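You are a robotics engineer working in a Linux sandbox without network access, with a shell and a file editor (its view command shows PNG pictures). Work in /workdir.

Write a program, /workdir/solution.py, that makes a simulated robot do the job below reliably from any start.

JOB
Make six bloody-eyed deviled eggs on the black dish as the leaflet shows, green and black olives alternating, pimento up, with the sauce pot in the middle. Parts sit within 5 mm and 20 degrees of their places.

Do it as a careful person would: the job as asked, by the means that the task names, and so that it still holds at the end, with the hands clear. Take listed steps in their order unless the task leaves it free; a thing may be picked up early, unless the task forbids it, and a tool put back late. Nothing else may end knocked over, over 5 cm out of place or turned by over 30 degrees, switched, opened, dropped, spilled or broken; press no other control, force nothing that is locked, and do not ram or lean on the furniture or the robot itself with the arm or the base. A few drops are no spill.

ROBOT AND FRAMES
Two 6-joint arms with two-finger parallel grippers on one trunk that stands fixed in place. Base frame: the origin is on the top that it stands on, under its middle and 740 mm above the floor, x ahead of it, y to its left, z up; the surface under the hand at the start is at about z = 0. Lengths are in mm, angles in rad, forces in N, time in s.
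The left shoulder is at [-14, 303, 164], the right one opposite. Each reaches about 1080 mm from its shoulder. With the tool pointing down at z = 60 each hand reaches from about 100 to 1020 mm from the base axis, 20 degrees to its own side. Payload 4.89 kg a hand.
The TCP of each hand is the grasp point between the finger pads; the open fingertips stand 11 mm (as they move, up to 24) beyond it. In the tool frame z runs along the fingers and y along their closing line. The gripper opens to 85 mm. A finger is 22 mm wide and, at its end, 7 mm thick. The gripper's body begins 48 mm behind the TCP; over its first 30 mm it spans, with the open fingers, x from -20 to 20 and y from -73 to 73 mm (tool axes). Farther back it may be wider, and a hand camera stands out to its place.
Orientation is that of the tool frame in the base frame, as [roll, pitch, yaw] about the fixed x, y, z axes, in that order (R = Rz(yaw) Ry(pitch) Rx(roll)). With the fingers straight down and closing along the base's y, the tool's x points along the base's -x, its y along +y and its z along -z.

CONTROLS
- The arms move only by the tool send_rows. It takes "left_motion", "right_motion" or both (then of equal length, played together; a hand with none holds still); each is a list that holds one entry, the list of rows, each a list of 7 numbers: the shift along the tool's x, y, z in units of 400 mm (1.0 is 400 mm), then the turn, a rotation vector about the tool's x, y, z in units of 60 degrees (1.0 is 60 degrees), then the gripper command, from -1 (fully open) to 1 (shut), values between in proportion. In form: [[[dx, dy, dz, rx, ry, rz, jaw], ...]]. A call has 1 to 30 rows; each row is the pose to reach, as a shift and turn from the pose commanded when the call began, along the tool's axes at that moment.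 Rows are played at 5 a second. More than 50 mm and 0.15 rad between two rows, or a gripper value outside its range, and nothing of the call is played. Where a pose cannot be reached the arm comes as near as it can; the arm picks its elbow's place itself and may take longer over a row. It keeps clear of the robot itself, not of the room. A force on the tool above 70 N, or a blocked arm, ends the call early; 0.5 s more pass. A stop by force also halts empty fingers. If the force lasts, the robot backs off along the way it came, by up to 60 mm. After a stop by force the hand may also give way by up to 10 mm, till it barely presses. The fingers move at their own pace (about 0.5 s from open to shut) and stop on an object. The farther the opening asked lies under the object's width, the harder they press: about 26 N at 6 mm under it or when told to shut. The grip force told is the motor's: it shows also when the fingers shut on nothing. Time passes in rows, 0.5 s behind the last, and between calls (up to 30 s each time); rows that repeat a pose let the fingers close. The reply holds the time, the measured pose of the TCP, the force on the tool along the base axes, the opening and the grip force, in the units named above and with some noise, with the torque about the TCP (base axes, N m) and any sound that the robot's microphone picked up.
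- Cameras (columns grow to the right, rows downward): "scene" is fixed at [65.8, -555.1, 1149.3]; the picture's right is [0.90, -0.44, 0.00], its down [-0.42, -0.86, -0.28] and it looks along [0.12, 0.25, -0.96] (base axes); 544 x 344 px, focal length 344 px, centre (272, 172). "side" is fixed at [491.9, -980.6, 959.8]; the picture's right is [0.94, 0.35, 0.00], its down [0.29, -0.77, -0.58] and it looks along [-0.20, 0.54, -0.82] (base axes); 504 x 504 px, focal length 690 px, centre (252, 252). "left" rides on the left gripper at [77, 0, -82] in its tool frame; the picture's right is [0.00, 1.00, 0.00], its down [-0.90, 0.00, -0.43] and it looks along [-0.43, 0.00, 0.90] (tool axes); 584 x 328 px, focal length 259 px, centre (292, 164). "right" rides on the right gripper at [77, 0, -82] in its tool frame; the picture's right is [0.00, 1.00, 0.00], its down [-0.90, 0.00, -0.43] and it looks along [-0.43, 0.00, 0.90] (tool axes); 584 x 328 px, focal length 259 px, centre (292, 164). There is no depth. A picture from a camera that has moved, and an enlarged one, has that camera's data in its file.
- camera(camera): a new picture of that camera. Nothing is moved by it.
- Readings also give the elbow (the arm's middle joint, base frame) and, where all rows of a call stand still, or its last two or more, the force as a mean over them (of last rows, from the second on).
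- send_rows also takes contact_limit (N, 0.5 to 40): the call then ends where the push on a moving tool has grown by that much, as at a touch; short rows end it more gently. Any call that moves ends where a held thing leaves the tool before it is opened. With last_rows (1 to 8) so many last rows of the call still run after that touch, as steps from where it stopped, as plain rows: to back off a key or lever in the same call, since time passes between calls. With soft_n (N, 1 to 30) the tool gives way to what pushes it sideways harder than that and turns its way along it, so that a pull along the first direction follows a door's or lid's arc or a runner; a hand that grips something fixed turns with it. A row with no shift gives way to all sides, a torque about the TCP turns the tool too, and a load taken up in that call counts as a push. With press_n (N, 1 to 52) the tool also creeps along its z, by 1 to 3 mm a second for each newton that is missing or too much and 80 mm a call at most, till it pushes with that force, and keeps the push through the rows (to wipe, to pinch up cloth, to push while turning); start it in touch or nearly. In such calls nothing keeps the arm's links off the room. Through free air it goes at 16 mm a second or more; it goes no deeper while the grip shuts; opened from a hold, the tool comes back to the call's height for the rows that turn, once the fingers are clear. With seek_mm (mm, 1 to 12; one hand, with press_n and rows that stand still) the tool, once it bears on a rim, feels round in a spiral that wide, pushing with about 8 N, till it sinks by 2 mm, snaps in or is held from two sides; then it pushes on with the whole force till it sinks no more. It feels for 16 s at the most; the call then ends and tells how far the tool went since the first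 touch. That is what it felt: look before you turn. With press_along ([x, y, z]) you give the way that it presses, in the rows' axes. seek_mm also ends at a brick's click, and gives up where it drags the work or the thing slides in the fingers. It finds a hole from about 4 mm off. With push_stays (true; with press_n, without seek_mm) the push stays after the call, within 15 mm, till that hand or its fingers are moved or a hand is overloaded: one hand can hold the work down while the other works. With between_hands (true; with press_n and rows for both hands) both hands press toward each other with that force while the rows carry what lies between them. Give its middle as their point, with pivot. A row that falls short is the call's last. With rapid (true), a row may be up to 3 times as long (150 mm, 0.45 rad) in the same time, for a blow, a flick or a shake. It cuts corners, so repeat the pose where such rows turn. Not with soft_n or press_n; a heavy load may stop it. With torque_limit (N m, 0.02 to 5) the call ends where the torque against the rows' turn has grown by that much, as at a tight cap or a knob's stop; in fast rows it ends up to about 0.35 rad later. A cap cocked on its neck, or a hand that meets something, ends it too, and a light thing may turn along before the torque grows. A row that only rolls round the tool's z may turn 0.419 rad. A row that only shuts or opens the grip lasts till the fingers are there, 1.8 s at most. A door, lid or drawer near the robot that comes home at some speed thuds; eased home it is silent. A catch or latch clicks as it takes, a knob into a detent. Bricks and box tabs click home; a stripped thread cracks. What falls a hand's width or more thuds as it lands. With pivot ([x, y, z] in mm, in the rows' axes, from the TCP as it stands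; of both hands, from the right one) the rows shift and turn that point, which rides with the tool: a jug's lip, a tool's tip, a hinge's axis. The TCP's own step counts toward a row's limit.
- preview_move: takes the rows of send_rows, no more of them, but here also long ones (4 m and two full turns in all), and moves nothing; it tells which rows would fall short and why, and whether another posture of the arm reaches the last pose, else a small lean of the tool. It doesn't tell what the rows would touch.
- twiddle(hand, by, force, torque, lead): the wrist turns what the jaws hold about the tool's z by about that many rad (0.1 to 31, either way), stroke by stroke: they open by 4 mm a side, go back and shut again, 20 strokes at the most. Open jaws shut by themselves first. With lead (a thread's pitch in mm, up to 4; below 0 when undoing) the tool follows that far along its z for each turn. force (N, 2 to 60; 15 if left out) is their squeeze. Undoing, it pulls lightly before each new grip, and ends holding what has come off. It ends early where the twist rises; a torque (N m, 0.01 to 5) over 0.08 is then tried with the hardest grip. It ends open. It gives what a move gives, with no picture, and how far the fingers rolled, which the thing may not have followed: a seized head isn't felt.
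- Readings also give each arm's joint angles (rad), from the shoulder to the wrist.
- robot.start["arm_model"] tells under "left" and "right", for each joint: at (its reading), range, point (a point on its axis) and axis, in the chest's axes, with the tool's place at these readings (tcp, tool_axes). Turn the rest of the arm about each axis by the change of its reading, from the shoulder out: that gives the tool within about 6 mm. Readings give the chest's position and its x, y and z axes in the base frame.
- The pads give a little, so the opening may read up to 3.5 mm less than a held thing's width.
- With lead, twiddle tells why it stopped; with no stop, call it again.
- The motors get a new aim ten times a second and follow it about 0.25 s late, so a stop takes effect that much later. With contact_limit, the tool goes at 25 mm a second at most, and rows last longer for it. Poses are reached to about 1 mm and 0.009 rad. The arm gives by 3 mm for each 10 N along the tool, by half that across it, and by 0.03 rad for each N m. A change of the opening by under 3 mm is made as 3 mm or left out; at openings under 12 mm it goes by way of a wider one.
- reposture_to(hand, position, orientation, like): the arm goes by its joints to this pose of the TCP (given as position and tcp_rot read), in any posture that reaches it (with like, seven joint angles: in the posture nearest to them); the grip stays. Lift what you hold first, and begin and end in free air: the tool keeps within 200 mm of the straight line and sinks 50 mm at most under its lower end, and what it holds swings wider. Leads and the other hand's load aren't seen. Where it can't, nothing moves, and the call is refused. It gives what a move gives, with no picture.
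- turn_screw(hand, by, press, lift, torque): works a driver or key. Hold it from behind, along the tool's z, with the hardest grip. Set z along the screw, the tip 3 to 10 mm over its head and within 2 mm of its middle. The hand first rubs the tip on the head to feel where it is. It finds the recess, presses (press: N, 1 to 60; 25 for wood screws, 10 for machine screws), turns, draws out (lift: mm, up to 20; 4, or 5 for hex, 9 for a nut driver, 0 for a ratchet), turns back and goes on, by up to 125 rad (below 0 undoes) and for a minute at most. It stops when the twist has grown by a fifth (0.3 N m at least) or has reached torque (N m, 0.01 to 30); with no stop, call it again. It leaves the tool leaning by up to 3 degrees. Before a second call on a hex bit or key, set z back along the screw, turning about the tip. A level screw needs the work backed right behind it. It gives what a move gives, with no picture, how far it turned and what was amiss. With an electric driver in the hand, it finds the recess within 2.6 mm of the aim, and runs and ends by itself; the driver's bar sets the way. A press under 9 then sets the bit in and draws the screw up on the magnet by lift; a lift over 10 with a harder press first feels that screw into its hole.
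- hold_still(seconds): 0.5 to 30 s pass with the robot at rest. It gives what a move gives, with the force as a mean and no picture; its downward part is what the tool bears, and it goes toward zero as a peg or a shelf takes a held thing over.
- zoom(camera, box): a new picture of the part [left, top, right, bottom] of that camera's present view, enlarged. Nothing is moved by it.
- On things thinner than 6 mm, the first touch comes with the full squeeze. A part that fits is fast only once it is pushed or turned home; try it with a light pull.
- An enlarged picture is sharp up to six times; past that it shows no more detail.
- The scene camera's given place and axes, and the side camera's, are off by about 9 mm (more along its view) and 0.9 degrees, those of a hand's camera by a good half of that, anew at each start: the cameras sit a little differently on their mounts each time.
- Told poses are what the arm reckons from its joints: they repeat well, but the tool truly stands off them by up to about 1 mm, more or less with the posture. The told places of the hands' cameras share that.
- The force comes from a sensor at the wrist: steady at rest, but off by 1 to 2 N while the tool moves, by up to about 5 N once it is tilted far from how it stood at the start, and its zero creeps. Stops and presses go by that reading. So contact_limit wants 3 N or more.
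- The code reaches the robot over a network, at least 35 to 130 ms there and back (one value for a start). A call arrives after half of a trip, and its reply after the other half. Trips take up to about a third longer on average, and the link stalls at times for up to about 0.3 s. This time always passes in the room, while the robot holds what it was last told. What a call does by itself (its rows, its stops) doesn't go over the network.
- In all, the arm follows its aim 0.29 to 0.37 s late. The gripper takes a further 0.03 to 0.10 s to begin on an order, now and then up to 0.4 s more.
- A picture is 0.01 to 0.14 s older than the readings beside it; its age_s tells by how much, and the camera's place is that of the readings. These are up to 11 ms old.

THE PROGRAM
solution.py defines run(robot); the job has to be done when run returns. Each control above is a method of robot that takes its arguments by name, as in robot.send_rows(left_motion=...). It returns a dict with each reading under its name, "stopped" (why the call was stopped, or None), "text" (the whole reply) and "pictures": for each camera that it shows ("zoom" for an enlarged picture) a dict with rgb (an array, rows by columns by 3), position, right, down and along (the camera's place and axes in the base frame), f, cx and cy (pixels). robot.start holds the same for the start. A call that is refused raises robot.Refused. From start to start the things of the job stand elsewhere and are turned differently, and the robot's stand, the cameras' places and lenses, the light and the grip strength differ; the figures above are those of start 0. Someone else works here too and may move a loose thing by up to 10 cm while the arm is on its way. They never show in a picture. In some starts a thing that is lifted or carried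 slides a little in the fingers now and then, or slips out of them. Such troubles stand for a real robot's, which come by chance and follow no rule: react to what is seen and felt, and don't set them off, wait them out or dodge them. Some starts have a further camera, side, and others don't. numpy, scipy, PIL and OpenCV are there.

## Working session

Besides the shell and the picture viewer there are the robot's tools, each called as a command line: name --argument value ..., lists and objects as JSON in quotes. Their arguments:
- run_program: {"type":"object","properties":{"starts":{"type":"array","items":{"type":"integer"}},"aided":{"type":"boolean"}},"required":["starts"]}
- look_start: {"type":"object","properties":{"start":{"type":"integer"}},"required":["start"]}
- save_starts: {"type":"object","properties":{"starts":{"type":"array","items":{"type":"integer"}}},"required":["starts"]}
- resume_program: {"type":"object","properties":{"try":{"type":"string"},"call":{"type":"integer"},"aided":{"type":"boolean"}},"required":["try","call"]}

Start 0 reads:
time: 0.0
left_position: [475.0, -1.7, 287.3]
left_tcp_rot: [-3.141, 0.0, 3.141]
left_ft_force: [0.0, 0.0, 0.0]
left_moment: [0.0, 0.0, 0.0]
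left_opening: 85.2
left_grasp_force: 0.1
left_joint angles: [0.565, 0.208, 0.0, 1.494, 1.702, 1.571, 0.564]
left_elbow: [129.9, 367.1, 580.0]
right_position: [207.9, -916.1, 344.9]
right_tcp_rot: [3.142, 0.002, 3.14]
right_ft_force: [0.0, 0.0, 0.0]
right_moment: [0.0, 0.0, 0.0]
right_opening: 85.2
right_grasp_force: 0.1
right_joint angles: [-1.543, 0.019, 0.0, 1.557, 1.574, 1.569, -1.541]
right_elbow: [66.9, -427.8, 589.0]
chest position: [-0.1, 0.0, 164.2]
chest axes: [[1.0, -0.0002, 0.0], [0.0002, 1.0, 0.0], [0.0, 0.0, 1.0]]
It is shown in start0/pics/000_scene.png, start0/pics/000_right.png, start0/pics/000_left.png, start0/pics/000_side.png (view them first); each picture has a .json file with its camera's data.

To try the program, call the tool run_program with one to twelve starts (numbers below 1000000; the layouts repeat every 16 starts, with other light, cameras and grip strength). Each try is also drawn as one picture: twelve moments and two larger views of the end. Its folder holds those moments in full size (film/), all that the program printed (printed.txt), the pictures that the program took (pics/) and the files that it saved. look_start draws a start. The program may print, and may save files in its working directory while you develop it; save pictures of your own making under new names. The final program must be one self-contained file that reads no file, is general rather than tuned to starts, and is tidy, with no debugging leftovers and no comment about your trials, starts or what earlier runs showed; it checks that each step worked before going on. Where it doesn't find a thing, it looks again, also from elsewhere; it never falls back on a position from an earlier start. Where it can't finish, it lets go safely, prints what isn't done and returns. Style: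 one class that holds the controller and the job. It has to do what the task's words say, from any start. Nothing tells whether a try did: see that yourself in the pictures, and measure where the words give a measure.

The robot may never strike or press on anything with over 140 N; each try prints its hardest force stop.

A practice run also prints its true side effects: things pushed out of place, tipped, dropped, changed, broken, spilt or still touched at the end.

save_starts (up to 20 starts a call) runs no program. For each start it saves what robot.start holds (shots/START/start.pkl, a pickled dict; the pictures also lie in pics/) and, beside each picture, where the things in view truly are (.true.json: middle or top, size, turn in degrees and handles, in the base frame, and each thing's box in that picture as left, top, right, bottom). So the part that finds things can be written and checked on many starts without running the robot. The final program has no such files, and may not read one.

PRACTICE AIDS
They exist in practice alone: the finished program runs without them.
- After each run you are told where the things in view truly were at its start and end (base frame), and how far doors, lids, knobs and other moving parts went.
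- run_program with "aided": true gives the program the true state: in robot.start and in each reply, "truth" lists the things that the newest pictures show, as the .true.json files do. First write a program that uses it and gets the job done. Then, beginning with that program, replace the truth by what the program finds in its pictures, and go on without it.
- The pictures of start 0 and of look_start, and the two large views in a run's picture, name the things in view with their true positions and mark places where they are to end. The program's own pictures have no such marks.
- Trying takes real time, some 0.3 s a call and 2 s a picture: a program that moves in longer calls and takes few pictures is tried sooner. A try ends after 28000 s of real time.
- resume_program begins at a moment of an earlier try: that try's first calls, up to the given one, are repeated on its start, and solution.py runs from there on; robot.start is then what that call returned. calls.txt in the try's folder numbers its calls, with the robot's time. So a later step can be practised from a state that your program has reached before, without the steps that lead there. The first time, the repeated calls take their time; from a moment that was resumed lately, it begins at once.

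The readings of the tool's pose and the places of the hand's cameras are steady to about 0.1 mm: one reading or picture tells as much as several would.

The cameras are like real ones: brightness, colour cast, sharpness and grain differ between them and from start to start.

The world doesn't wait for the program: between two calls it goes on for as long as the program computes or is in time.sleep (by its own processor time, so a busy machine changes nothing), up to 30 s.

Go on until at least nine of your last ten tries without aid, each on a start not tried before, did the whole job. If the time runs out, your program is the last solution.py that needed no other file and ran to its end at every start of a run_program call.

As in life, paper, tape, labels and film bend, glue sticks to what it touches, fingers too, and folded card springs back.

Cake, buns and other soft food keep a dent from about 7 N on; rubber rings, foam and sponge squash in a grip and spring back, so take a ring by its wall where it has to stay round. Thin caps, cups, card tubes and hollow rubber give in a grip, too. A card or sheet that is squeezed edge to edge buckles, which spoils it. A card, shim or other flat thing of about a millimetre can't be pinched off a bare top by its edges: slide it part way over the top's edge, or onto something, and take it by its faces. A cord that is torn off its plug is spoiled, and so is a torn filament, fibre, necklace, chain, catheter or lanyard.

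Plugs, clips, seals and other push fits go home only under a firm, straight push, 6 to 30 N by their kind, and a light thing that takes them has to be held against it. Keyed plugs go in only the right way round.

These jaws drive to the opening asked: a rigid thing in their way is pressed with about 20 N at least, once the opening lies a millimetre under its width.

```bash
cd /workdir; ls -laR . | head -60; nproc; free -g; python3 -c "import numpy, scipy, cv2, PIL; print(numpy.__version__, scipy.__version__, cv2.__version__, PIL.__version__)"; python3 --version
```

```text
.:
total 16
drwxr-xr-x  4 agent agent 4096 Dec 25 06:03 .
drwxr-xr-x 22 root  root  4096 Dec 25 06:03 ..
drwxr-xr-x  2 agent agent 4096 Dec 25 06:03 pics
drwxr-xr-x  3 agent agent 4096 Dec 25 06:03 start0

./pics:
total 8
drwxr-xr-x 2 agent agent 4096 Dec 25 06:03 .
drwxr-xr-x 4 agent agent 4096 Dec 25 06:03 ..

./start0:
total 12
drwxr-xr-x 3 agent agent 4096 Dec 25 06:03 .
drwxr-xr-x 4 agent agent 4096 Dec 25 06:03 ..
drwxr-xr-x 2 agent agent 4096 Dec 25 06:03 pics

./start0/pics:
total 1296
drwxr-xr-x 2 agent agent   4096 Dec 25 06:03 .
drwxr-xr-x 3 agent agent   4096 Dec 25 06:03 ..
-rw-r--r-- 1 agent agent    191 Jan  1  1970 000_left.json
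-rw-r--r-- 1 agent agent 276158 Jan  1  1970 000_left.png
-rw-r--r-- 1 agent agent    193 Jan  1  1970 000_right.json
-rw-r--r-- 1 agent agent 319146 Jan  1  1970 000_right.png
-rw-r--r-- 1 agent agent    195 Jan  1  1970 000_scene.json
-rw-r--r-- 1 agent agent 292163 Jan  1  1970 000_scene.png
-rw-r--r-- 1 agent agent    194 Jan  1  1970 000_side.json
-rw-r--r-- 1 agent agent 408301 Jan  1  1970 000_side.png
2
               total        used        free      shared  buff/cache   available
Mem:               3           0           3           0           0           3
Swap:              0           0           0
2.3.5 1.16.1 4.12.0 12.3.0
Python 3.13.15
```

View /workdir/start0/pics/000_scene.png

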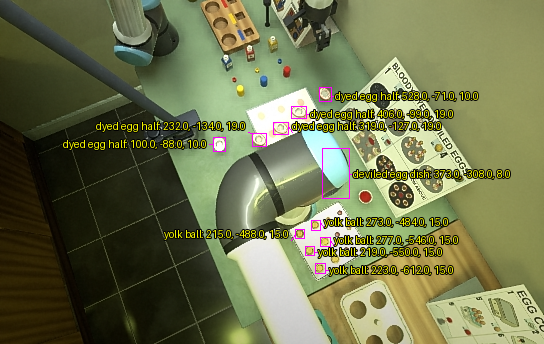

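View /workdir/start0/pics/000_left.png

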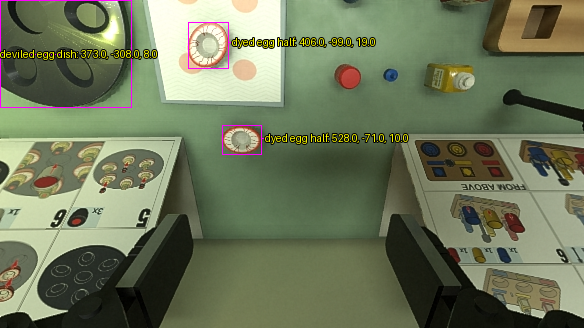

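View /workdir/start0/pics/000_right.png

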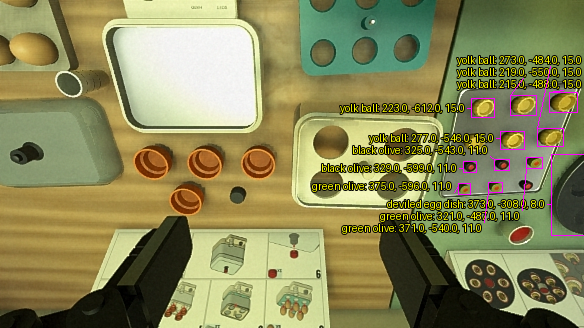

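View /workdir/start0/pics/000_side.png

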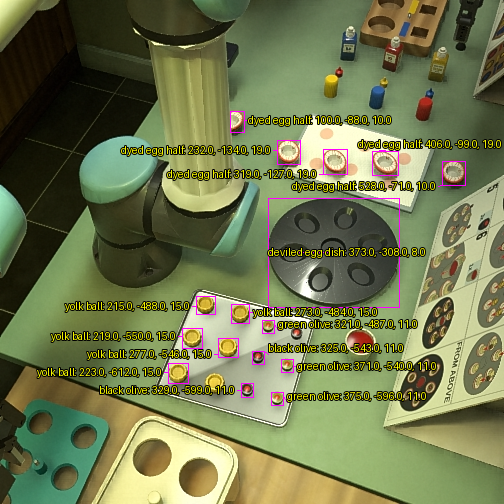

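save_starts --starts '[0,1,2,3,4,5,6,7,8,9,10,11,12,13,14,15]'

```text
shots/0: start.pkl, pics/000_scene.true.json, pics/000_right.true.json, pics/000_left.true.json, pics/000_side.true.json
shots/1: start.pkl, pics/000_scene.true.json, pics/000_right.true.json, pics/000_left.true.json, pics/000_side.true.json
shots/2: start.pkl, pics/000_scene.true.json, pics/000_right.true.json, pics/000_left.true.json, pics/000_side.true.json
shots/3: start.pkl, pics/000_scene.true.json, pics/000_right.true.json, pics/000_left.true.json, pics/000_side.true.json
shots/4: start.pkl, pics/000_scene.true.json, pics/000_right.true.json, pics/000_left.true.json, pics/000_side.true.json
shots/5: start.pkl, pics/000_scene.true.json, pics/000_right.true.json, pics/000_left.true.json, pics/000_side.true.json
shots/6: start.pkl, pics/000_scene.true.json, pics/000_right.true.json, pics/000_left.true.json, pics/000_side.true.json
shots/7: start.pkl, pics/000_scene.true.json, pics/000_right.true.json, pics/000_left.true.json, pics/000_side.true.json
shots/8: start.pkl, pics/000_scene.true.json, pics/000_right.true.json, pics/000_left.true.json, pics/000_side.true.json
shots/9: start.pkl, pics/000_scene.true.json, pics/000_right.true.json, pics/000_left.true.json, pics/000_side.true.json
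shots/10: start.pkl, pics/000_scene.true.json, pics/000_right.true.json, pics/000_left.true.json, pics/000_side.true.json
shots/11: start.pkl, pics/000_scene.true.json, pics/000_right.true.json, pics/000_left.true.json, pics/000_side.true.json
shots/12: start.pkl, pics/000_scene.true.json, pics/000_right.true.json, pics/000_left.true.json, pics/000_side.true.json
shots/13: start.pkl, pics/000_scene.true.json, pics/000_right.true.json, pics/000_left.true.json, pics/000_side.true.json
shots/14: start.pkl, pics/000_scene.true.json, pics/000_right.true.json, pics/000_left.true.json, pics/000_side.true.json
shots/15: start.pkl, pics/000_scene.true.json, pics/000_right.true.json, pics/000_left.true.json, pics/000_side.true.json
```

```bash
cd /workdir; cat start0/pics/*.json; ls -R shots | head -40
```

```text
{"position": [398.0, -1.8, 368.9], "right": [0.0018, 1.0, -0.0006], "down": [0.902, -0.0014, 0.4319], "along": [0.4319, -0.0013, -0.902], "f": 259.0, "cx": 292.0, "cy": 164.0, "age_s": 0.053}{"position": [131.5, -916.1, 426.2], "right": [0.0023, 1.0, 0.0004], "down": [0.9018, -0.0022, 0.4321], "along": [0.4321, -0.0007, -0.9018], "f": 259.0, "cx": 292.0, "cy": 164.0, "age_s": 0.05}{"position": [65.8, -555.1, 1149.3], "right": [0.9002, -0.4355, 0.0], "down": [-0.4182, -0.8645, -0.2787], "along": [0.1214, 0.2509, -0.9604], "f": 344.0, "cx": 272.0, "cy": 172.0, "age_s": 0.04}{"position": [491.9, -980.6, 959.8], "right": [0.9369, 0.3497, 0.0], "down": [0.2856, -0.765, -0.5773], "along": [-0.2019, 0.5408, -0.8165], "f": 690.3, "cx": 252.0, "cy": 252.0, "age_s": 0.058}shots:
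0
1
10
11
12
13
14
15
2
3
4
5
6
7
8
9

shots/0:
pics
start.pkl

shots/0/pics:
000_left.json
000_left.png
000_left.true.json
000_right.json
000_right.png
000_right.true.json
000_scene.json
000_scene.png
000_scene.true.json
000_side.json
000_side.png
000_side.true.json

shots/1:
pics
start.pkl
```

```bash
cd /workdir; cat shots/0/pics/000_side.true.json; echo; python3 -c "
import pickle
d=pickle.load(open('shots/0/start.pkl','rb'))
for k,v in d.items():
    if k=='pictures':
        for c,p in v.items(): print(c,{a:(b if a!='rgb' else b.shape) for a,b in p.items()})
    else: print(k,':',v)
"
```

```text
{"time_s": 0.0, "things": [{"name": "deviled egg dish", "centre": [373.0, -308.0, 8.0], "size": [220.0, 220.0, 15.0], "yaw": -91.0, "tilt": 0, "foot_top_z": [0.0, 15.0], "box": [268, 198, 399, 307]}, {"name": "yolk ball", "centre": [215.0, -488.0, 15.0], "size": [29.0, 29.0, 22.0], "yaw": -86.0, "tilt": 0, "foot_top_z": [4.0, 26.0], "box": [196, 296, 215, 314]}, {"name": "green olive", "centre": [321.0, -487.0, 11.0], "size": [18.0, 18.0, 14.0], "yaw": -86.0, "tilt": 0, "foot_top_z": [4.0, 18.0], "box": [262, 320, 274, 333]}, {"name": "dyed egg half", "centre": [100.0, -88.0, 10.0], "size": [55.0, 42.0, 20.0], "yaw": 77.0, "tilt": 0, "foot_top_z": [0.0, 20.0], "box": [230, 111, 244, 132]}, {"name": "yolk ball", "centre": [219.0, -550.0, 15.0], "size": [29.0, 29.0, 22.0], "yaw": -86.0, "tilt": 0, "foot_top_z": [4.0, 26.0], "box": [182, 328, 202, 348]}, {"name": "black olive", "centre": [325.0, -543.0, 11.0], "size": [18.0, 18.0, 14.0], "yaw": -86.0, "tilt": 0, "foot_top_z": [4.0, 18.0], "box": [252, 351, 264, 364]}, {"name": "dyed egg half", "centre": [232.0, -134.0, 19.0], "size": [55.0, 42.0, 20.0], "yaw": 114.0, "tilt": 0, "foot_top_z": [9.0, 29.0], "box": [277, 140, 300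, 164]}, {"name": "yolk ball", "centre": [223.0, -612.0, 15.0], "size": [29.0, 29.0, 22.0], "yaw": -86.0, "tilt": 0, "foot_top_z": [4.0, 26.0], "box": [168, 363, 188, 383]}, {"name": "green olive", "centre": [375.0, -596.0, 11.0], "size": [18.0, 18.0, 14.0], "yaw": -86.0, "tilt": 0, "foot_top_z": [4.0, 18.0], "box": [271, 392, 283, 405]}, {"name": "dyed egg half", "centre": [319.0, -127.0, 19.0], "size": [55.0, 42.0, 20.0], "yaw": 124.0, "tilt": 0, "foot_top_z": [9.0, 29.0], "box": [323, 149, 347, 174]}, {"name": "yolk ball", "centre": [273.0, -484.0, 15.0], "size": [29.0, 29.0, 22.0], "yaw": -86.0, "tilt": 0, "foot_top_z": [4.0, 26.0], "box": [231, 304, 249, 323]}, {"name": "black olive", "centre": [329.0, -599.0, 11.0], "size": [18.0, 18.0, 14.0], "yaw": -86.0, "tilt": 0, "foot_top_z": [4.0, 18.0], "box": [241, 383, 253, 397]}, {"name": "dyed egg half", "centre": [528.0, -71.0, 10.0], "size": [55.0, 42.0, 20.0], "yaw": -88.0, "tilt": 0, "foot_top_z": [0.0, 20.0], "box": [442, 161, 465, 185]}, {"name": "yolk ball", "centre": [277.0, -546.0, 15.0], "size": [29.0, 29.0, 22.0], "yaw": -86.0, "tilt": 0, "foot_top_z": [4.0, 26.0], "box": [218, 338, 238, 357]}, {"name": "green olive", "centre": [371.0, -540.0, 11.0], "size": [18.0, 18.0, 14.0], "yaw": -86.0, "tilt": 0, "foot_top_z": [4.0, 18.0], "box": [281, 359, 293, 372]}, {"name": "dyed egg half", "centre": [406.0, -99.0, 19.0], "size": [55.0, 42.0, 20.0], "yaw": 134.0, "tilt": 0, "foot_top_z": [9.0, 29.0], "box": [372, 151, 398, 175]}]}
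stopped : None
text : time: 0.0
left_position: [475.0, -1.7, 287.3]
left_tcp_rot: [-3.141, 0.0, 3.141]
left_ft_force: [0.0, 0.0, 0.0]
left_moment: [0.0, 0.0, 0.0]
left_opening: 85.2
left_grasp_force: 0.1
left_joint angles: [0.565, 0.208, 0.0, 1.494, 1.702, 1.571, 0.564]
left_elbow: [129.9, 367.1, 580.0]
right_position: [207.9, -916.1, 344.9]
right_tcp_rot: [3.142, 0.002, 3.14]
right_ft_force: [0.0, 0.0, 0.0]
right_moment: [0.0, 0.0, 0.0]
right_opening: 85.2
right_grasp_force: 0.1
right_joint angles: [-1.543, 0.019, 0.0, 1.557, 1.574, 1.569, -1.541]
right_elbow: [66.9, -427.8, 589.0]
chest position: [-0.1, 0.0, 164.2]
chest axes: [[1.0, -0.0002, 0.0], [0.0002, 1.0, 0.0], [0.0, 0.0, 1.0]]
time : 0.0
left_position : [475.0, -1.7, 287.3]
left_tcp_rot : [-3.141, 0.0, 3.141]
left_ft_force : [0.0, 0.0, 0.0]
left_moment : [0.0, 0.0, 0.0]
left_opening : 85.2
left_grasp_force : 0.1
left_joint angles : [0.565, 0.208, 0.0, 1.494, 1.702, 1.571, 0.564]
left_elbow : [129.9, 367.1, 580.0]
right_position : [207.9, -916.1, 344.9]
right_tcp_rot : [3.142, 0.002, 3.14]
right_ft_force : [0.0, 0.0, 0.0]
right_moment : [0.0, 0.0, 0.0]
right_opening : 85.2
right_grasp_force : 0.1
right_joint angles : [-1.543, 0.019, 0.0, 1.557, 1.574, 1.569, -1.541]
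right_elbow : [66.9, -427.8, 589.0]
chest position : [-0.1, 0.0, 164.2]
chest axes : [[1.0, -0.0002, 0.0], [0.0002, 1.0, 0.0], [0.0, 0.0, 1.0]]
scene {'position': array([  65.8, -555.1, 1149.3]), 'right': array([ 0.9002, -0.4355,  0.    ]), 'down': array([-0.4182, -0.8645, -0.2787]), 'along': array([ 0.1214,  0.2509, -0.9604]), 'f': 344.0, 'cx': 272.0, 'cy': 172.0, 'age_s': 0.04, 'rgb': (344, 544, 3)}
right {'position': array([ 131.5, -916.1,  426.2]), 'right': array([2.3e-03, 1.0e+00, 4.0e-04]), 'down': array([ 0.9018, -0.0022,  0.4321]), 'along': array([ 4.321e-01, -7.000e-04, -9.018e-01]), 'f': 259.0, 'cx': 292.0, 'cy': 164.0, 'age_s': 0.05, 'rgb': (328, 584, 3)}
left {'position': array([398. ,  -1.8, 368.9]), 'right': array([ 1.8e-03,  1.0e+00, -6.0e-04]), 'down': array([ 0.902 , -0.0014,  0.4319]), 'along': array([ 0.4319, -0.0013, -0.902 ]), 'f': 259.0, 'cx': 292.0, 'cy': 164.0, 'age_s': 0.053, 'rgb': (328, 584, 3)}
side {'position': array([ 491.9, -980.6,  959.8]), 'right': array([0.9369, 0.3497, 0.    ]), 'down': array([ 0.2856, -0.765 , -0.5773]), 'along': array([-0.2019,  0.5408, -0.8165]), 'f': 690.3, 'cx': 252.0, 'cy': 252.0, 'age_s': 0.058, 'rgb': (504, 504, 3)}
arm_model : {'left': {'at': [0.56496, 0.20682, 0.0, 1.494, 1.70152, 1.5708, 0.56461], 'range': [[-2.96706, 2.96706], [-1.65806, 1.95477], [0.0, 0.0], [0.03491, 2.86234], [-1.15192, 4.76475], [-2.96706, 2.96706], [-3.05433, 3.05433]], 'point': [[60.0, 420.0, 0.0], [-13.9, 303.4, 0.0], [-13.9, 303.4, 0.0], [130.0, 367.4, 416.0], [458.3, 159.3, 365.1], [390.3, 52.0, 365.1], [474.8, -1.6, 265.2]], 'axis': [[0.0, 0.0, -1.0], [0.5353, 0.8446, 0.0], [0.0, 0.0, 0.0], [0.5353, 0.8446, 0.0], [-0.5353, -0.8446, 0.0], [0.8446, -0.5353, 0.0007], [-0.0006, 0.0004, 1.0]], 'slides': [False, False, False, False, False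, False, False], 'tcp': [474.9, -1.6, 123.2], 'tool_axes': [[-1.0, 0.0004, -0.0006], [0.0004, 1.0, -0.0004], [0.0006, -0.0004, -1.0]]}, 'right': {'at': [-1.54305, 0.01885, 0.0, 1.55666, 1.57499, 1.56992, -1.54182], 'range': [[-2.96706, 2.96706], [-1.65806, 1.95477], [0.0, 0.0], [0.03491, 2.86234], [-1.15192, 4.76475], [-2.96706, 2.96706], [-3.05433, 3.05433]], 'point': [[60.0, -420.0, 0.0], [197.9, -416.2, 0.0], [197.9, -416.2, 0.0], [67.2, -427.8, 425.0], [78.1, -819.6, 423.1], [205.1, -816.1, 423.1], [207.9, -916.0, 323.1]], 'axis': [[0.0, 0.0, 1.0], [0.9996, 0.0278, 0.0], [0.0, 0.0, 0.0], [0.9996, 0.0278, 0.0], [-0.9996, -0.0278, 0.0], [-0.0278, 0.9996, 0.0006], [0.0009, 0.0006, -1.0]], 'slides': [False, False, False, False, False, False, False], 'tcp': [208.1, -915.9, 181.0], 'tool_axes': [[-1.0, 0.0012, -0.0009], [0.0012, 1.0, 0.0006], [0.0009, 0.0006, -1.0]]}}
```

```bash
cd /workdir; mkdir -p view; python3 -c "
from PIL import Image
import glob
for name in ['scene']:
  for half in (0,1):
    W=Image.new('RGB',(544*3,344*3))
    for i in range(8):
        im=Image.open(f'shots/{i+8*half}/pics/000_{name}.png'); W.paste(im,((i%3)*544,(i//3)*344))
    W.save(f'view/{name}{half}.png')
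"
```

```text
(no output)
```

View /workdir/view/scene0.png

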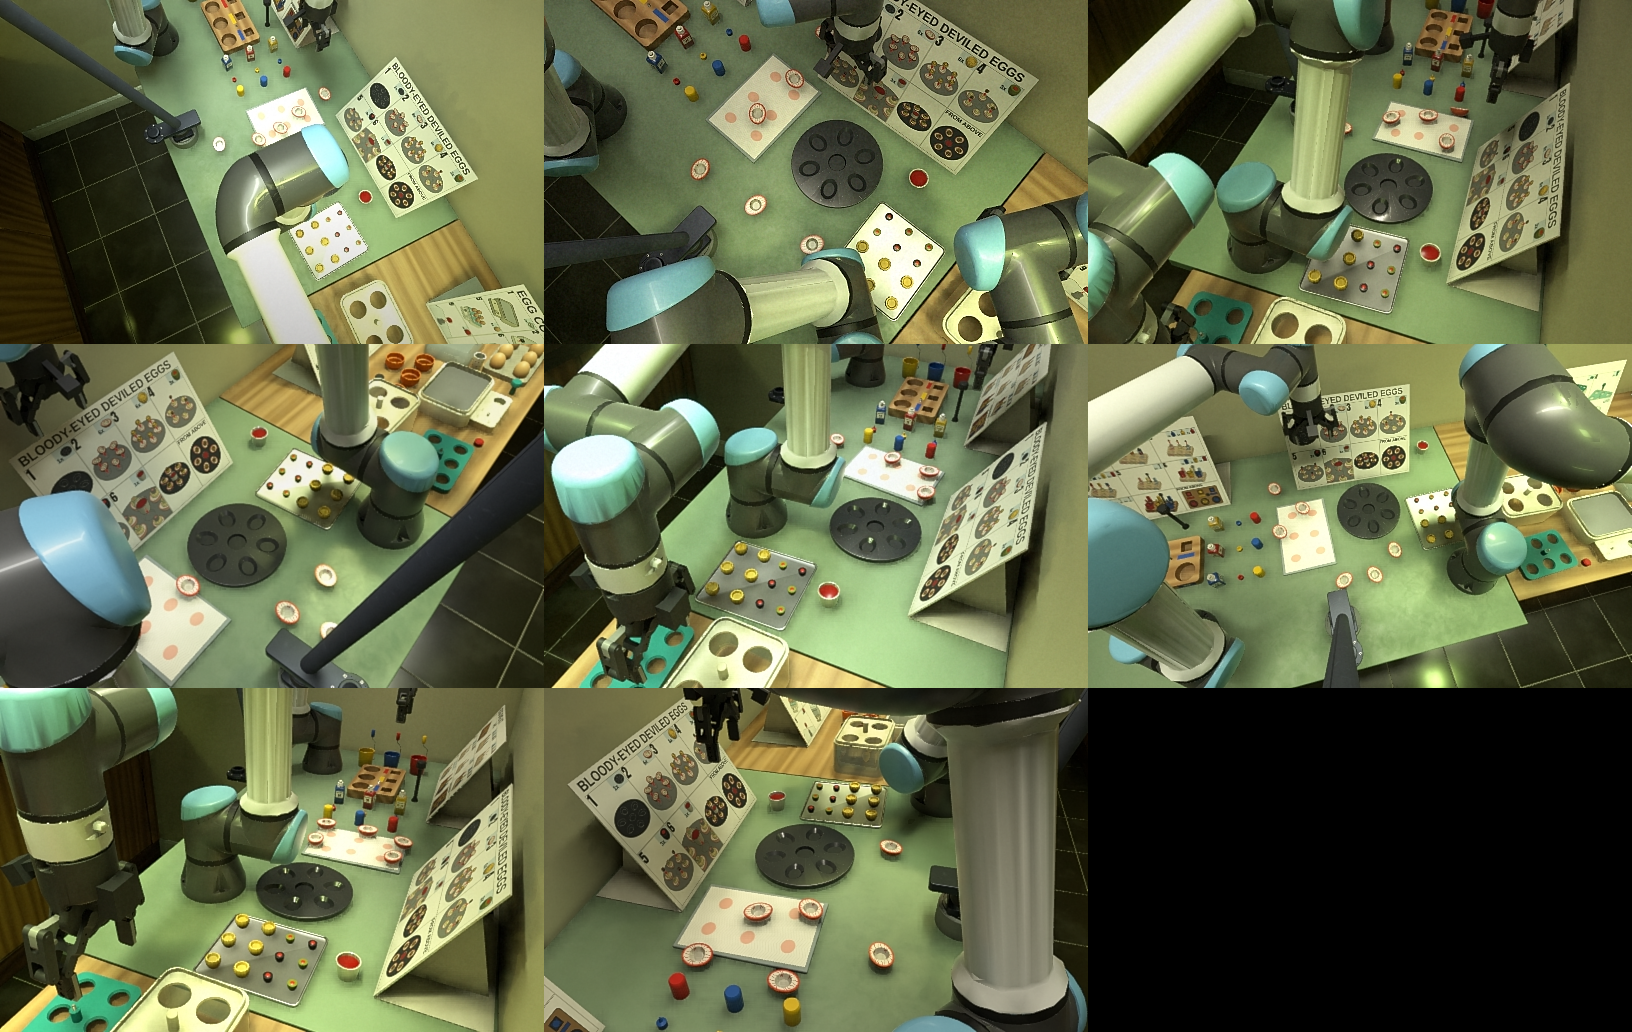

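View /workdir/view/scene1.png

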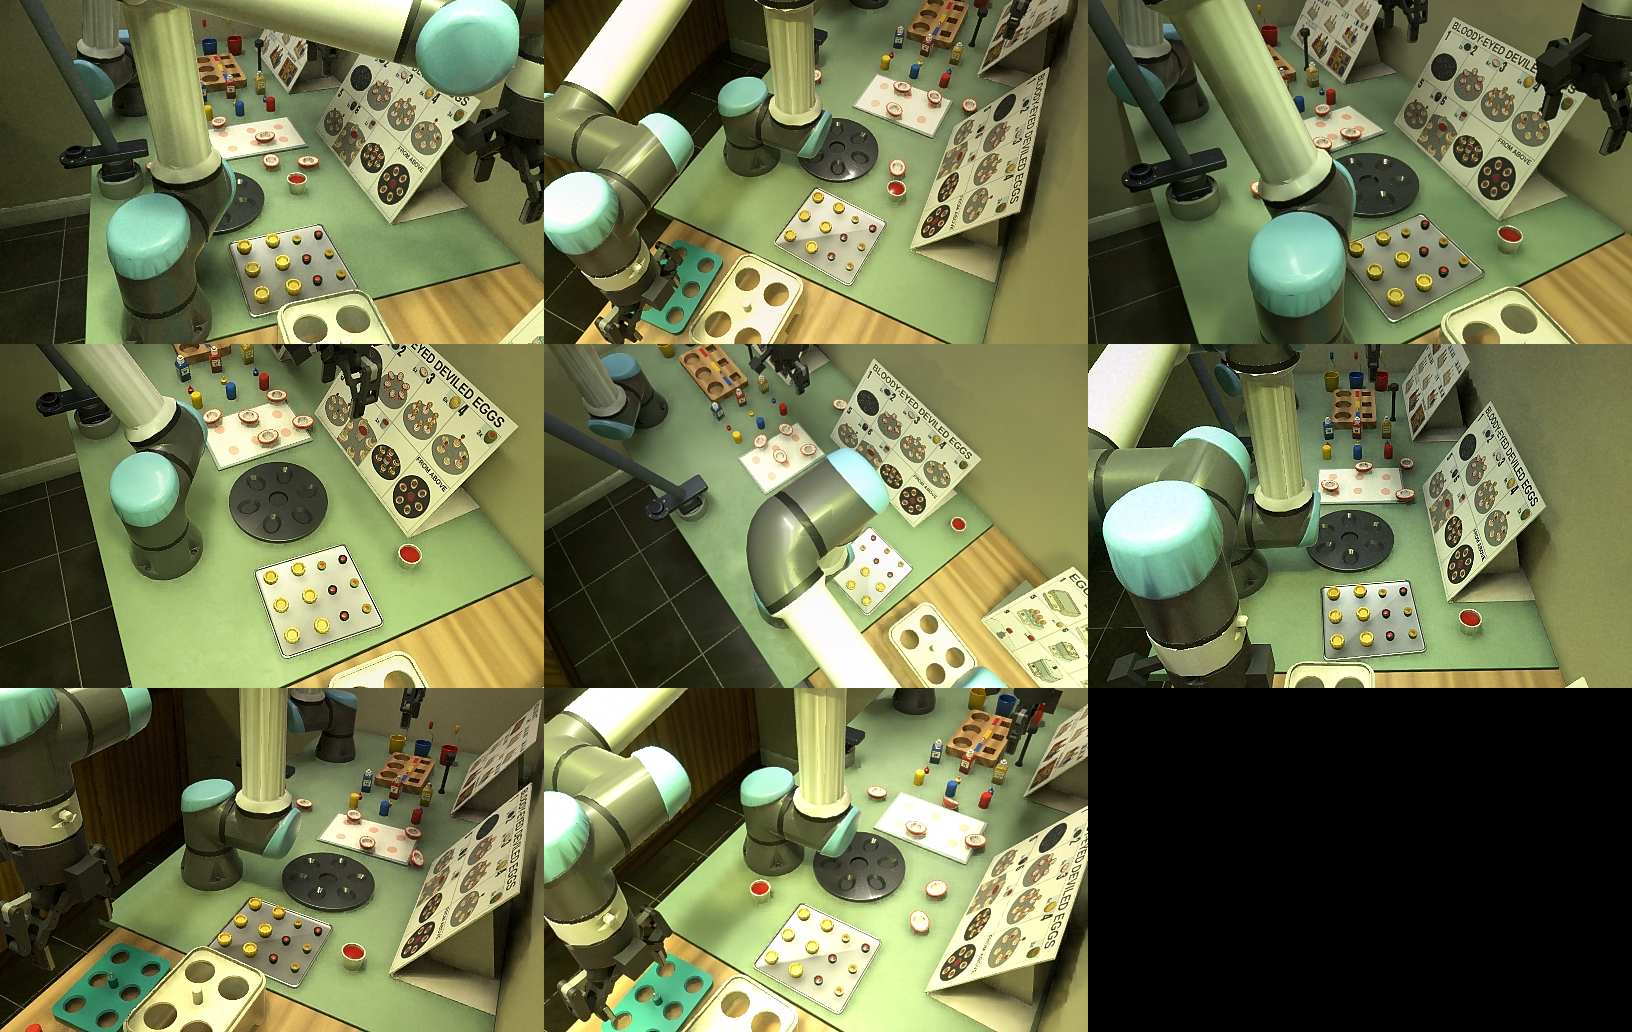

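```bash
cd /workdir; python3 -c "
import pickle,json,glob
for s in range(16):
    d=pickle.load(open(f'shots/{s}/start.pkl','rb'))
    print('==',s,d['left_position'],d['left_tcp_rot'],d['right_position'],d['right_tcp_rot'],list(d['pictures']), d['chest position'], d['arm_model']['left']['point'][0])
    seen={}
    for f in glob.glob(f'shots/{s}/pics/*.true.json'):
        for t in json.load(open(f))['things']:
            seen[(t['name'],tuple(t['centre']))]=t
    by={}
    for (n,c),t in sorted(seen.items()):
        by.setdefault((n,tuple(t['size'])),[]).append((*[int(x) for x in c],int(t['yaw'])))
    for n,l in by.items(): print('  ',n,l)
"
```

```text
== 0 [475.0, -1.7, 287.3] [-3.141, 0.0, 3.141] [207.9, -916.1, 344.9] [3.142, 0.002, 3.14] ['scene', 'right', 'left', 'side'] [-0.1, 0.0, 164.2] [60.0, 420.0, 0.0]
   ('black olive', (18.0, 18.0, 14.0)) [(325, -543, 11, -86), (329, -599, 11, -86)]
   ('deviled egg dish', (220.0, 220.0, 15.0)) [(373, -308, 8, -91)]
   ('dyed egg half', (55.0, 42.0, 20.0)) [(100, -88, 10, 77), (232, -134, 19, 114), (319, -127, 19, 124), (406, -99, 19, 134), (528, -71, 10, -88)]
   ('green olive', (18.0, 18.0, 14.0)) [(321, -487, 11, -86), (371, -540, 11, -86), (375, -596, 11, -86)]
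   ('yolk ball', (29.0, 29.0, 22.0)) [(215, -488, 15, -86), (219, -550, 15, -86), (223, -612, 15, -86), (273, -484, 15, -86), (277, -546, 15, -86)]
== 1 [473.0, -41.5, 245.6] [3.141, 0.0, 3.141] [371.9, -471.4, 295.3] [-3.141, 0.0, 3.141] ['scene', 'right', 'left', 'side'] [-0.1, -0.1, 164.1] [60.0, 420.0, 0.0]
   ('black olive', (18.0, 18.0, 14.0)) [(301, -350, 11, -87), (304, -406, 11, -87)]
   ('deviled egg dish', (220.0, 220.0, 15.0)) [(362, -116, 8, -95)]
   ('dyed egg half', (55.0, 42.0, 20.0)) [(157, -43, 10, -10), (177, -202, 10, -31), (322, 109, 19, 46), (451, 105, 19, 78), (606, 140, 10, -36)]
   ('green olive', (18.0, 18.0, 14.0)) [(298, -294, 11, -87), (347, -347, 11, -87), (350, -403, 11, -87)]
   ('yolk ball', (29.0, 29.0, 22.0)) [(192, -294, 15, -87), (195, -356, 15, -87), (199, -417, 15, -87), (250, -290, 15, -87), (253, -352, 15, -87)]
== 2 [474.7, -13.6, 251.2] [-3.14, 0.0, 3.142] [152.2, -794.6, 286.4] [3.141, 0.0, -3.141] ['scene', 'right', 'left', 'side'] [0.1, 0.2, 164.0] [60.0, 420.0, 0.0]
   ('black olive', (18.0, 18.0, 14.0)) [(311, -401, 11, -88), (313, -457, 11, -88)]
   ('deviled egg dish', (220.0, 220.0, 15.0)) [(286, -174, 8, -91)]
   ('dyed egg half', (55.0, 42.0, 20.0)) [(56, -116, 10, -102), (111, -19, 10, 0), (229, 55, 19, 54), (325, 95, 19, 23), (394, 11, 19, 92)]
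   ('green olive', (18.0, 18.0, 14.0)) [(309, -345, 11, -88), (357, -399, 11, -88), (359, -455, 11, -88)]
   ('yolk ball', (29.0, 29.0, 22.0)) [(203, -343, 15, -88), (205, -405, 15, -88), (207, -467, 15, -88), (261, -341, 15, -88), (263, -403, 15, -88)]
== 3 [560.4, -21.6, 329.8] [-3.141, 0.0, 3.14] [165.1, -805.8, 336.1] [-3.141, 0.0, 3.141] ['scene', 'right', 'left', 'side'] [-0.0, 0.0, 164.3] [60.0, 420.0, 0.0]
   ('black olive', (18.0, 18.0, 14.0)) [(299, -393, 11, -85), (304, -449, 11, -85)]
   ('deviled egg dish', (220.0, 220.0, 15.0)) [(297, -159, 8, -90)]
   ('dyed egg half', (55.0, 42.0, 20.0)) [(10, -105, 10, 170), (93, -205, 10, 154), (301, -10, 19, -4), (315, 141, 19, -106), (402, 114, 19, -27)]
   ('green olive', (18.0, 18.0, 14.0)) [(294, -337, 11, -85), (345, -389, 11, -85), (350, -444, 11, -85)]
   ('yolk ball', (29.0, 29.0, 22.0)) [(188, -341, 15, -85), (194, -403, 15, -85), (199, -465, 15, -85), (245, -336, 15, -85), (251, -397, 15, -85)]
== 4 [475.7, -5.1, 271.7] [3.142, 0.002, -3.14] [206.5, -925.1, 246.7] [3.141, 0.0, -3.142] ['scene', 'right', 'left', 'side'] [0.1, -0.2, 164.2] [60.0, 420.0, 0.0]
   ('black olive', (18.0, 18.0, 14.0)) [(195, -604, 11, -89), (196, -660, 11, -89)]
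   ('deviled egg dish', (220.0, 220.0, 15.0)) [(341, -346, 8, -88)]
   ('dyed egg half', (55.0, 42.0, 20.0)) [(74, -224, 10, -23), (92, -147, 10, -176), (122, -31, 10, -56), (302, -66, 19, 66), (411, -87, 19, -160)]
   ('green olive', (18.0, 18.0, 14.0)) [(193, -548, 11, -89), (241, -603, 11, -89), (242, -659, 11, -89)]
   ('yolk ball', (29.0, 29.0, 22.0)) [(87, -544, 15, -89), (89, -606, 15, -89), (90, -668, 15, -89), (145, -543, 15, -89), (147, -605, 15, -89)]
== 5 [474.1, -22.9, 255.4] [3.141, 0.0, -3.142] [156.9, -798.5, 242.4] [-3.14, 0.0, -3.141] ['scene', 'right', 'left', 'side'] [0.1, 0.0, 163.9] [60.0, 420.0, 0.0]
   ('black olive', (18.0, 18.0, 14.0)) [(292, -389, 11, -89), (293, -445, 11, -89)]
   ('deviled egg dish', (220.0, 220.0, 15.0)) [(341, -159, 8, 180)]
   ('dyed egg half', (55.0, 42.0, 20.0)) [(114, -121, 10, 26), (118, -27, 10, -64), (177, -204, 10, 7), (319, 145, 19, 33), (495, 149, 10, -152)]
   ('green olive', (18.0, 18.0, 14.0)) [(291, -333, 11, -89), (338, -389, 11, -89), (339, -445, 11, -89)]
   ('yolk ball', (29.0, 29.0, 22.0)) [(185, -329, 15, -89), (186, -391, 15, -89), (187, -453, 15, -89), (243, -328, 15, -89), (244, -390, 15, -89)]
== 6 [385.4, -51.6, 344.4] [-3.14, 0.002, -3.141] [206.0, -923.9, 255.2] [3.142, 0.0, 3.14] ['scene', 'right', 'left', 'side'] [-0.1, 0.0, 164.1] [60.0, 420.0, 0.0]
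   ('black olive', (18.0, 18.0, 14.0)) [(295, -652, 11, -90), (295, -596, 11, -90)]
   ('deviled egg dish', (220.0, 220.0, 15.0)) [(264, -367, 8, -92)]
   ('dyed egg half', (55.0, 42.0, 20.0)) [(90, -153, 10, -144), (221, -154, 19, -83), (221, -56, 19, 18), (336, -50, 19, 13), (436, -80, 19, -36)]
   ('green olive', (18.0, 18.0, 14.0)) [(295, -540, 11, -90), (341, -652, 11, -90), (341, -596, 11, -90)]
   ('yolk ball', (29.0, 29.0, 22.0)) [(189, -658, 15, -90), (189, -596, 15, -90), (189, -534, 15, -90), (247, -596, 15, -90), (247, -534, 15, -90)]
== 7 [470.1, -66.4, 277.8] [3.142, 0.0, 3.141] [398.2, -480.9, 242.7] [-3.14, -0.002, -3.14] ['scene', 'right', 'left', 'side'] [-0.1, 0.0, 163.9] [60.0, 420.0, 0.0]
   ('black olive', (18.0, 18.0, 14.0)) [(328, -349, 11, -87), (331, -405, 11, -87)]
   ('deviled egg dish', (220.0, 220.0, 15.0)) [(339, -117, 8, -93)]
   ('dyed egg half', (55.0, 42.0, 20.0)) [(135, 128, 10, 119), (157, -176, 10, 149), (279, 59, 19, 138), (373, 89, 19, -154), (441, 203, 12, 11)]
   ('green olive', (18.0, 18.0, 14.0)) [(326, -293, 11, -87), (374, -347, 11, -87), (377, -403, 11, -87)]
   ('yolk ball', (29.0, 29.0, 22.0)) [(219, -293, 15, -87), (223, -355, 15, -87), (226, -417, 15, -87), (277, -290, 15, -87), (280, -352, 15, -87)]
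== 8 [474.2, -15.1, 254.0] [-3.141, 0.0, 3.14] [518.2, -570.4, 283.1] [3.142, 0.0, 3.14] ['scene', 'right', 'left', 'side'] [0.0, 0.1, 164.0] [60.0, 420.0, 0.0]
   ('black olive', (18.0, 18.0, 14.0)) [(330, -414, 11, -89), (330, -358, 11, -89)]
   ('deviled egg dish', (220.0, 220.0, 15.0)) [(198, -125, 8, -90)]
   ('dyed egg half', (55.0, 42.0, 20.0)) [(85, 45, 10, -177), (179, 24, 10, 4), (271, 200, 19, -124), (358, -20, 10, 80), (372, 84, 19, -177)]
   ('green olive', (18.0, 18.0, 14.0)) [(329, -302, 11, -89), (376, -413, 11, -89), (376, -357, 11, -89)]
   ('yolk ball', (29.0, 29.0, 22.0)) [(223, -297, 15, -89), (224, -421, 15, -89), (224, -359, 15, -89), (281, -296, 15, -89), (282, -358, 15, -89)]
== 9 [560.4, -36.3, 316.8] [-3.141, 0.0, 3.142] [207.2, -911.8, 243.4] [-3.14, 0.0, 3.141] ['scene', 'right', 'left', 'side'] [-0.1, -0.0, 164.0] [60.0, 420.0, 0.0]
   ('black olive', (18.0, 18.0, 14.0)) [(376, -607, 11, -96), (381, -551, 11, -96)]
   ('deviled egg dish', (220.0, 220.0, 15.0)) [(257, -309, 8, -5)]
   ('dyed egg half', (55.0, 42.0, 20.0)) [(78, -79, 10, 93), (337, -18, 19, 3), (348, -118, 19, -35), (425, -306, 10, 102), (435, -18, 19, 121)]
   ('green olive', (18.0, 18.0, 14.0)) [(387, -495, 11, -96), (422, -611, 11, -96), (427, -556, 11, -96)]
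   ('yolk ball', (29.0, 29.0, 22.0)) [(270, -603, 15, -96), (276, -541, 15, -96), (282, -479, 15, -96), (334, -546, 15, -96), (340, -485, 15, -96)]
== 10 [475.0, -0.2, 292.6] [3.141, 0.0, -3.141] [419.2, -494.0, 335.7] [-3.141, 0.0, -3.14] ['scene', 'right', 'left', 'side'] [-0.0, 0.0, 163.9] [60.0, 420.0, 0.0]
   ('black olive', (18.0, 18.0, 14.0)) [(332, -338, 11, -88), (334, -393, 11, -88)]
   ('deviled egg dish', (220.0, 220.0, 15.0)) [(347, -109, 8, -90)]
   ('dyed egg half', (55.0, 42.0, 20.0)) [(134, -31, 10, -58), (176, -155, 10, 17), (223, 184, 14, -76), (315, 57, 19, -78), (385, 205, 19, -128)]
   ('green olive', (18.0, 18.0, 14.0)) [(329, -282, 11, -88), (378, -336, 11, -88), (380, -392, 11, -88)]
   ('yolk ball', (29.0, 29.0, 22.0)) [(223, -280, 15, -88), (226, -342, 15, -88), (228, -404, 15, -88), (281, -278, 15, -88), (284, -339, 15, -88)]
== 11 [468.8, -77.9, 248.1] [3.142, 0.0, 3.141] [391.3, -479.6, 346.8] [-3.141, 0.001, -3.142] ['scene', 'right', 'left', 'side'] [-0.1, -0.0, 164.0] [60.0, 420.0, 0.0]
   ('black olive', (18.0, 18.0, 14.0)) [(325, -702, 11, -95), (330, -647, 11, -95)]
   ('deviled egg dish', (220.0, 220.0, 15.0)) [(321, -403, 8, 175)]
   ('dyed egg half', (55.0, 42.0, 20.0)) [(161, -210, 10, 16), (268, -107, 19, -154), (352, -144, 19, 135), (370, -228, 19, 7), (449, -100, 19, -21)]
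   ('green olive', (18.0, 18.0, 14.0)) [(334, -591, 11, -95), (371, -706, 11, -95), (375, -650, 11, -95)]
   ('yolk ball', (29.0, 29.0, 22.0)) [(219, -700, 15, -95), (224, -638, 15, -95), (229, -576, 15, -95), (282, -643, 15, -95), (287, -581, 15, -95)]
== 12 [387.7, -29.6, 344.1] [3.141, 0.002, 3.142] [206.9, -919.1, 241.0] [-3.141, 0.0, 3.141] ['scene', 'right', 'left', 'side'] [-0.0, 0.2, 164.0] [60.0, 420.0, 0.0]
   ('black olive', (18.0, 18.0, 14.0)) [(348, -491, 11, -84), (354, -546, 11, -84)]
   ('deviled egg dish', (220.0, 220.0, 15.0)) [(380, -259, 8, -92)]
   ('dyed egg half', (55.0, 42.0, 20.0)) [(200, -203, 10, -116), (304, 57, 19, -153), (323, -30, 19, 87), (399, 44, 19, 106), (615, 17, 10, 119)]
   ('green olive', (18.0, 18.0, 14.0)) [(343, -435, 11, -84), (394, -486, 11, -84), (400, -542, 11, -84)]
   ('yolk ball', (29.0, 29.0, 22.0)) [(237, -439, 15, -84), (243, -501, 15, -84), (249, -563, 15, -84), (294, -434, 15, -84), (301, -495, 15, -84)]
== 13 [386.1, -46.8, 331.2] [3.141, 0.0, 3.142] [207.1, -921.1, 305.4] [-3.141, 0.0, -3.141] ['scene', 'right', 'left', 'side'] [0.0, -0.1, 163.8] [60.0, 420.0, 0.0]
   ('black olive', (18.0, 18.0, 14.0)) [(401, -547, 11, -85), (406, -602, 11, -85)]
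   ('deviled egg dish', (220.0, 220.0, 15.0)) [(324, -311, 8, -88)]
   ('dyed egg half', (55.0, 42.0, 20.0)) [(70, -209, 10, 53), (129, -20, 10, 38), (268, -107, 19, 140), (474, -153, 19, -168), (493, 10, 10, -82)]
   ('green olive', (18.0, 18.0, 14.0)) [(396, -491, 11, -85), (446, -543, 11, -85), (451, -598, 11, -85)]
   ('yolk ball', (29.0, 29.0, 22.0)) [(290, -494, 15, -85), (295, -556, 15, -85), (300, -618, 15, -85), (347, -489, 15, -85), (353, -551, 15, -85)]
== 14 [387.4, -30.1, 325.8] [-3.142, 0.002, 3.142] [206.9, -921.7, 286.5] [-3.14, 0.0, -3.141] ['scene', 'right', 'left', 'side'] [0.0, -0.0, 164.0] [60.0, 420.0, 0.0]
   ('black olive', (18.0, 18.0, 14.0)) [(325, -612, 11, -90), (325, -556, 11, -90)]
   ('deviled egg dish', (220.0, 220.0, 15.0)) [(324, -323, 8, -91)]
   ('dyed egg half', (55.0, 42.0, 20.0)) [(79, -206, 10, -155), (124, -14, 10, 165), (283, -22, 19, 127), (361, -142, 19, -67), (455, -32, 19, -45)]
   ('green olive', (18.0, 18.0, 14.0)) [(326, -500, 11, -90), (371, -612, 11, -90), (371, -556, 11, -90)]
   ('yolk ball', (29.0, 29.0, 22.0)) [(219, -617, 15, -90), (219, -555, 15, -90), (220, -493, 15, -90), (277, -556, 15, -90), (278, -494, 15, -90)]
== 15 [472.6, -45.8, 257.8] [3.141, 0.0, 3.141] [207.2, -916.4, 279.9] [-3.142, 0.0, 3.142] ['scene', 'right', 'left', 'side'] [-0.1, 0.1, 163.9] [60.0, 420.0, 0.0]
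   ('black olive', (18.0, 18.0, 14.0)) [(336, -607, 11, -89), (337, -663, 11, -89)]
   ('deviled egg dish', (220.0, 220.0, 15.0)) [(260, -351, 8, -86)]
   ('dyed egg half', (55.0, 42.0, 20.0)) [(177, -95, 10, -168), (328, -179, 19, 3), (364, -34, 14, -41), (446, -330, 10, -117), (449, -434, 10, -61)]
   ('green olive', (18.0, 18.0, 14.0)) [(335, -551, 11, -89), (382, -606, 11, -89), (383, -662, 11, -89)]
   ('yolk ball', (29.0, 29.0, 22.0)) [(229, -547, 15, -89), (230, -609, 15, -89), (232, -671, 15, -89), (287, -546, 15, -89), (288, -608, 15, -89)]
```

look_start --start 11

```text
time: 0.0
left_position: [468.8, -77.9, 248.1]
left_tcp_rot: [3.142, 0.0, 3.141]
left_ft_force: [0.0, 0.0, 0.0]
left_moment: [0.0, 0.0, 0.0]
left_opening: 85.1
left_grasp_force: 0.0
left_joint angles: [0.674, 0.347, 0.0, 1.412, 1.761, 1.571, 0.674]
left_elbow: [168.9, 324.1, 564.1]
right_position: [391.3, -479.6, 346.8]
right_tcp_rot: [-3.141, 0.001, -3.142]
right_ft_force: [0.0, 0.0, 0.0]
right_moment: [0.0, 0.0, 0.0]
right_opening: 85.1
right_grasp_force: 0.0
right_joint angles: [-0.588, -0.442, 0.0, 1.908, 1.47, 1.571, -0.586]
right_elbow: [-87.0, -314.0, 548.1]
chest position: [-0.1, -0.0, 164.0]
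chest axes: [[1.0, -0.0002, 0.0], [0.0002, 1.0, 0.0], [0.0, 0.0, 1.0]]
pictures: runs/002_start11/pics/000_scene.png, runs/002_start11/pics/000_right.png, runs/002_start11/pics/000_left.png, runs/002_start11/pics/000_side.png
```

View /workdir/runs/002_start11/pics/000_side.png

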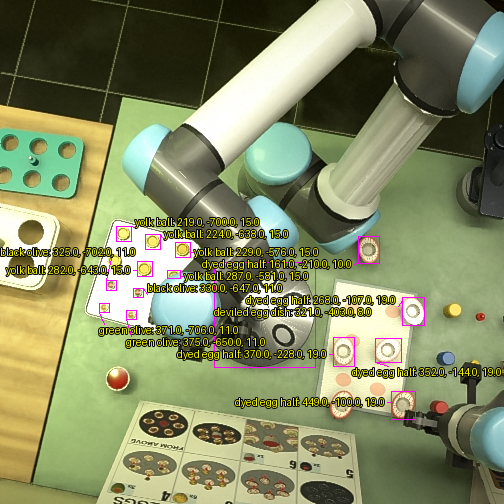

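View /workdir/runs/002_start11/pics/000_right.png

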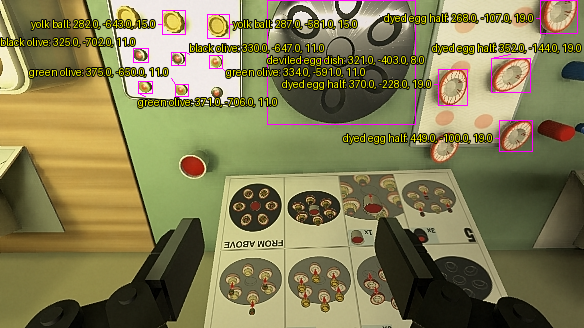

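```bash
cd /workdir; cat > solution.py <<'EOF'
import numpy as np, time, pickle
from scipy.spatial.transform import Rotation as Rot
from PIL import Image

def pose(r, hand):
    return np.array(r[hand+'_position']), Rot.from_euler('xyz', r[hand+'_tcp_rot']).as_matrix()

def down(yaw, tilt=0):
    return Rot.from_euler('z', yaw).as_matrix() @ np.diag([-1.,1,-1]) @ Rot.from_euler('y', tilt).as_matrix()

class X:
    def __init__(s, robot):
        s.robot = robot; s.r = robot.start; s.jaw = {'left':-1,'right':-1}; s.n=0
    def move(s, hand, p, R, jaw=None, step=40, **kw):
        if jaw is not None: s.jaw[hand]=jaw
        p0,R0 = pose(s.r, hand)
        d = R0.T@(np.array(p)-p0); w = Rot.from_matrix(R0.T@R).as_rotvec()
        n = int(max(1, np.ceil(np.linalg.norm(d)/step), np.ceil(np.linalg.norm(w)/0.14)))
        rows = [[*(d*k/n/400), *(w*k/n/(np.pi/3)), s.jaw[hand]] for k in range(1,n+1)]
        rows=[[float(x) for x in r] for r in rows]
        t=time.time()
        s.r = s.robot.send_rows(**{hand+'_motion':[rows]}, **kw)
        p1,R1 = pose(s.r, hand)
        print('move', hand, np.round(p,1), 'err', np.round(p1-p,2), np.round(Rot.from_matrix(R1@R.T).as_rotvec(),4), s.r['stopped'], list(s.r.get('pictures',{})), s.r['time'], round(time.time()-t,2))
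    def save(s, pic, name):
        Image.fromarray(pic['rgb']).save(name+'.png')
        print(name, {k:(v if k!='rgb' else v.shape) for k,v in pic.items()})

def run(robot):
    x = X(robot)
    x.save(robot.zoom(camera='scene', box=[310,0,530,200])['pictures']['zoom'],'z_scene')
    x.move('left',[400,250,350],down(0))
    print(x.r['text'])
    x.move('right',[430,-360,260],down(0,0.0))
    r=robot.camera(camera='right'); print(r['text']); x.save(r['pictures']['right'],'a')
    x.move('right',[440,-360,230],down(0,-0.25))
    x.save(robot.camera(camera='right')['pictures']['right'],'b')
    for i,b in enumerate([[150,100,300,250],[290,100,440,250],[150,180,300,328],[290,180,440,328]]):
        r=robot.zoom(camera='right', box=b); x.save(r['pictures']['zoom'],'z%d'%i)
    print(r['text'])
    print(robot.preview_move(right_motion=[[[0,0,0.5,0,0,0,-1],[1.0,0,0.5,0,0,0,-1],[-3,0,0.5,0,0,0,-1]]]))
EOF
```

```text
(no output)
```

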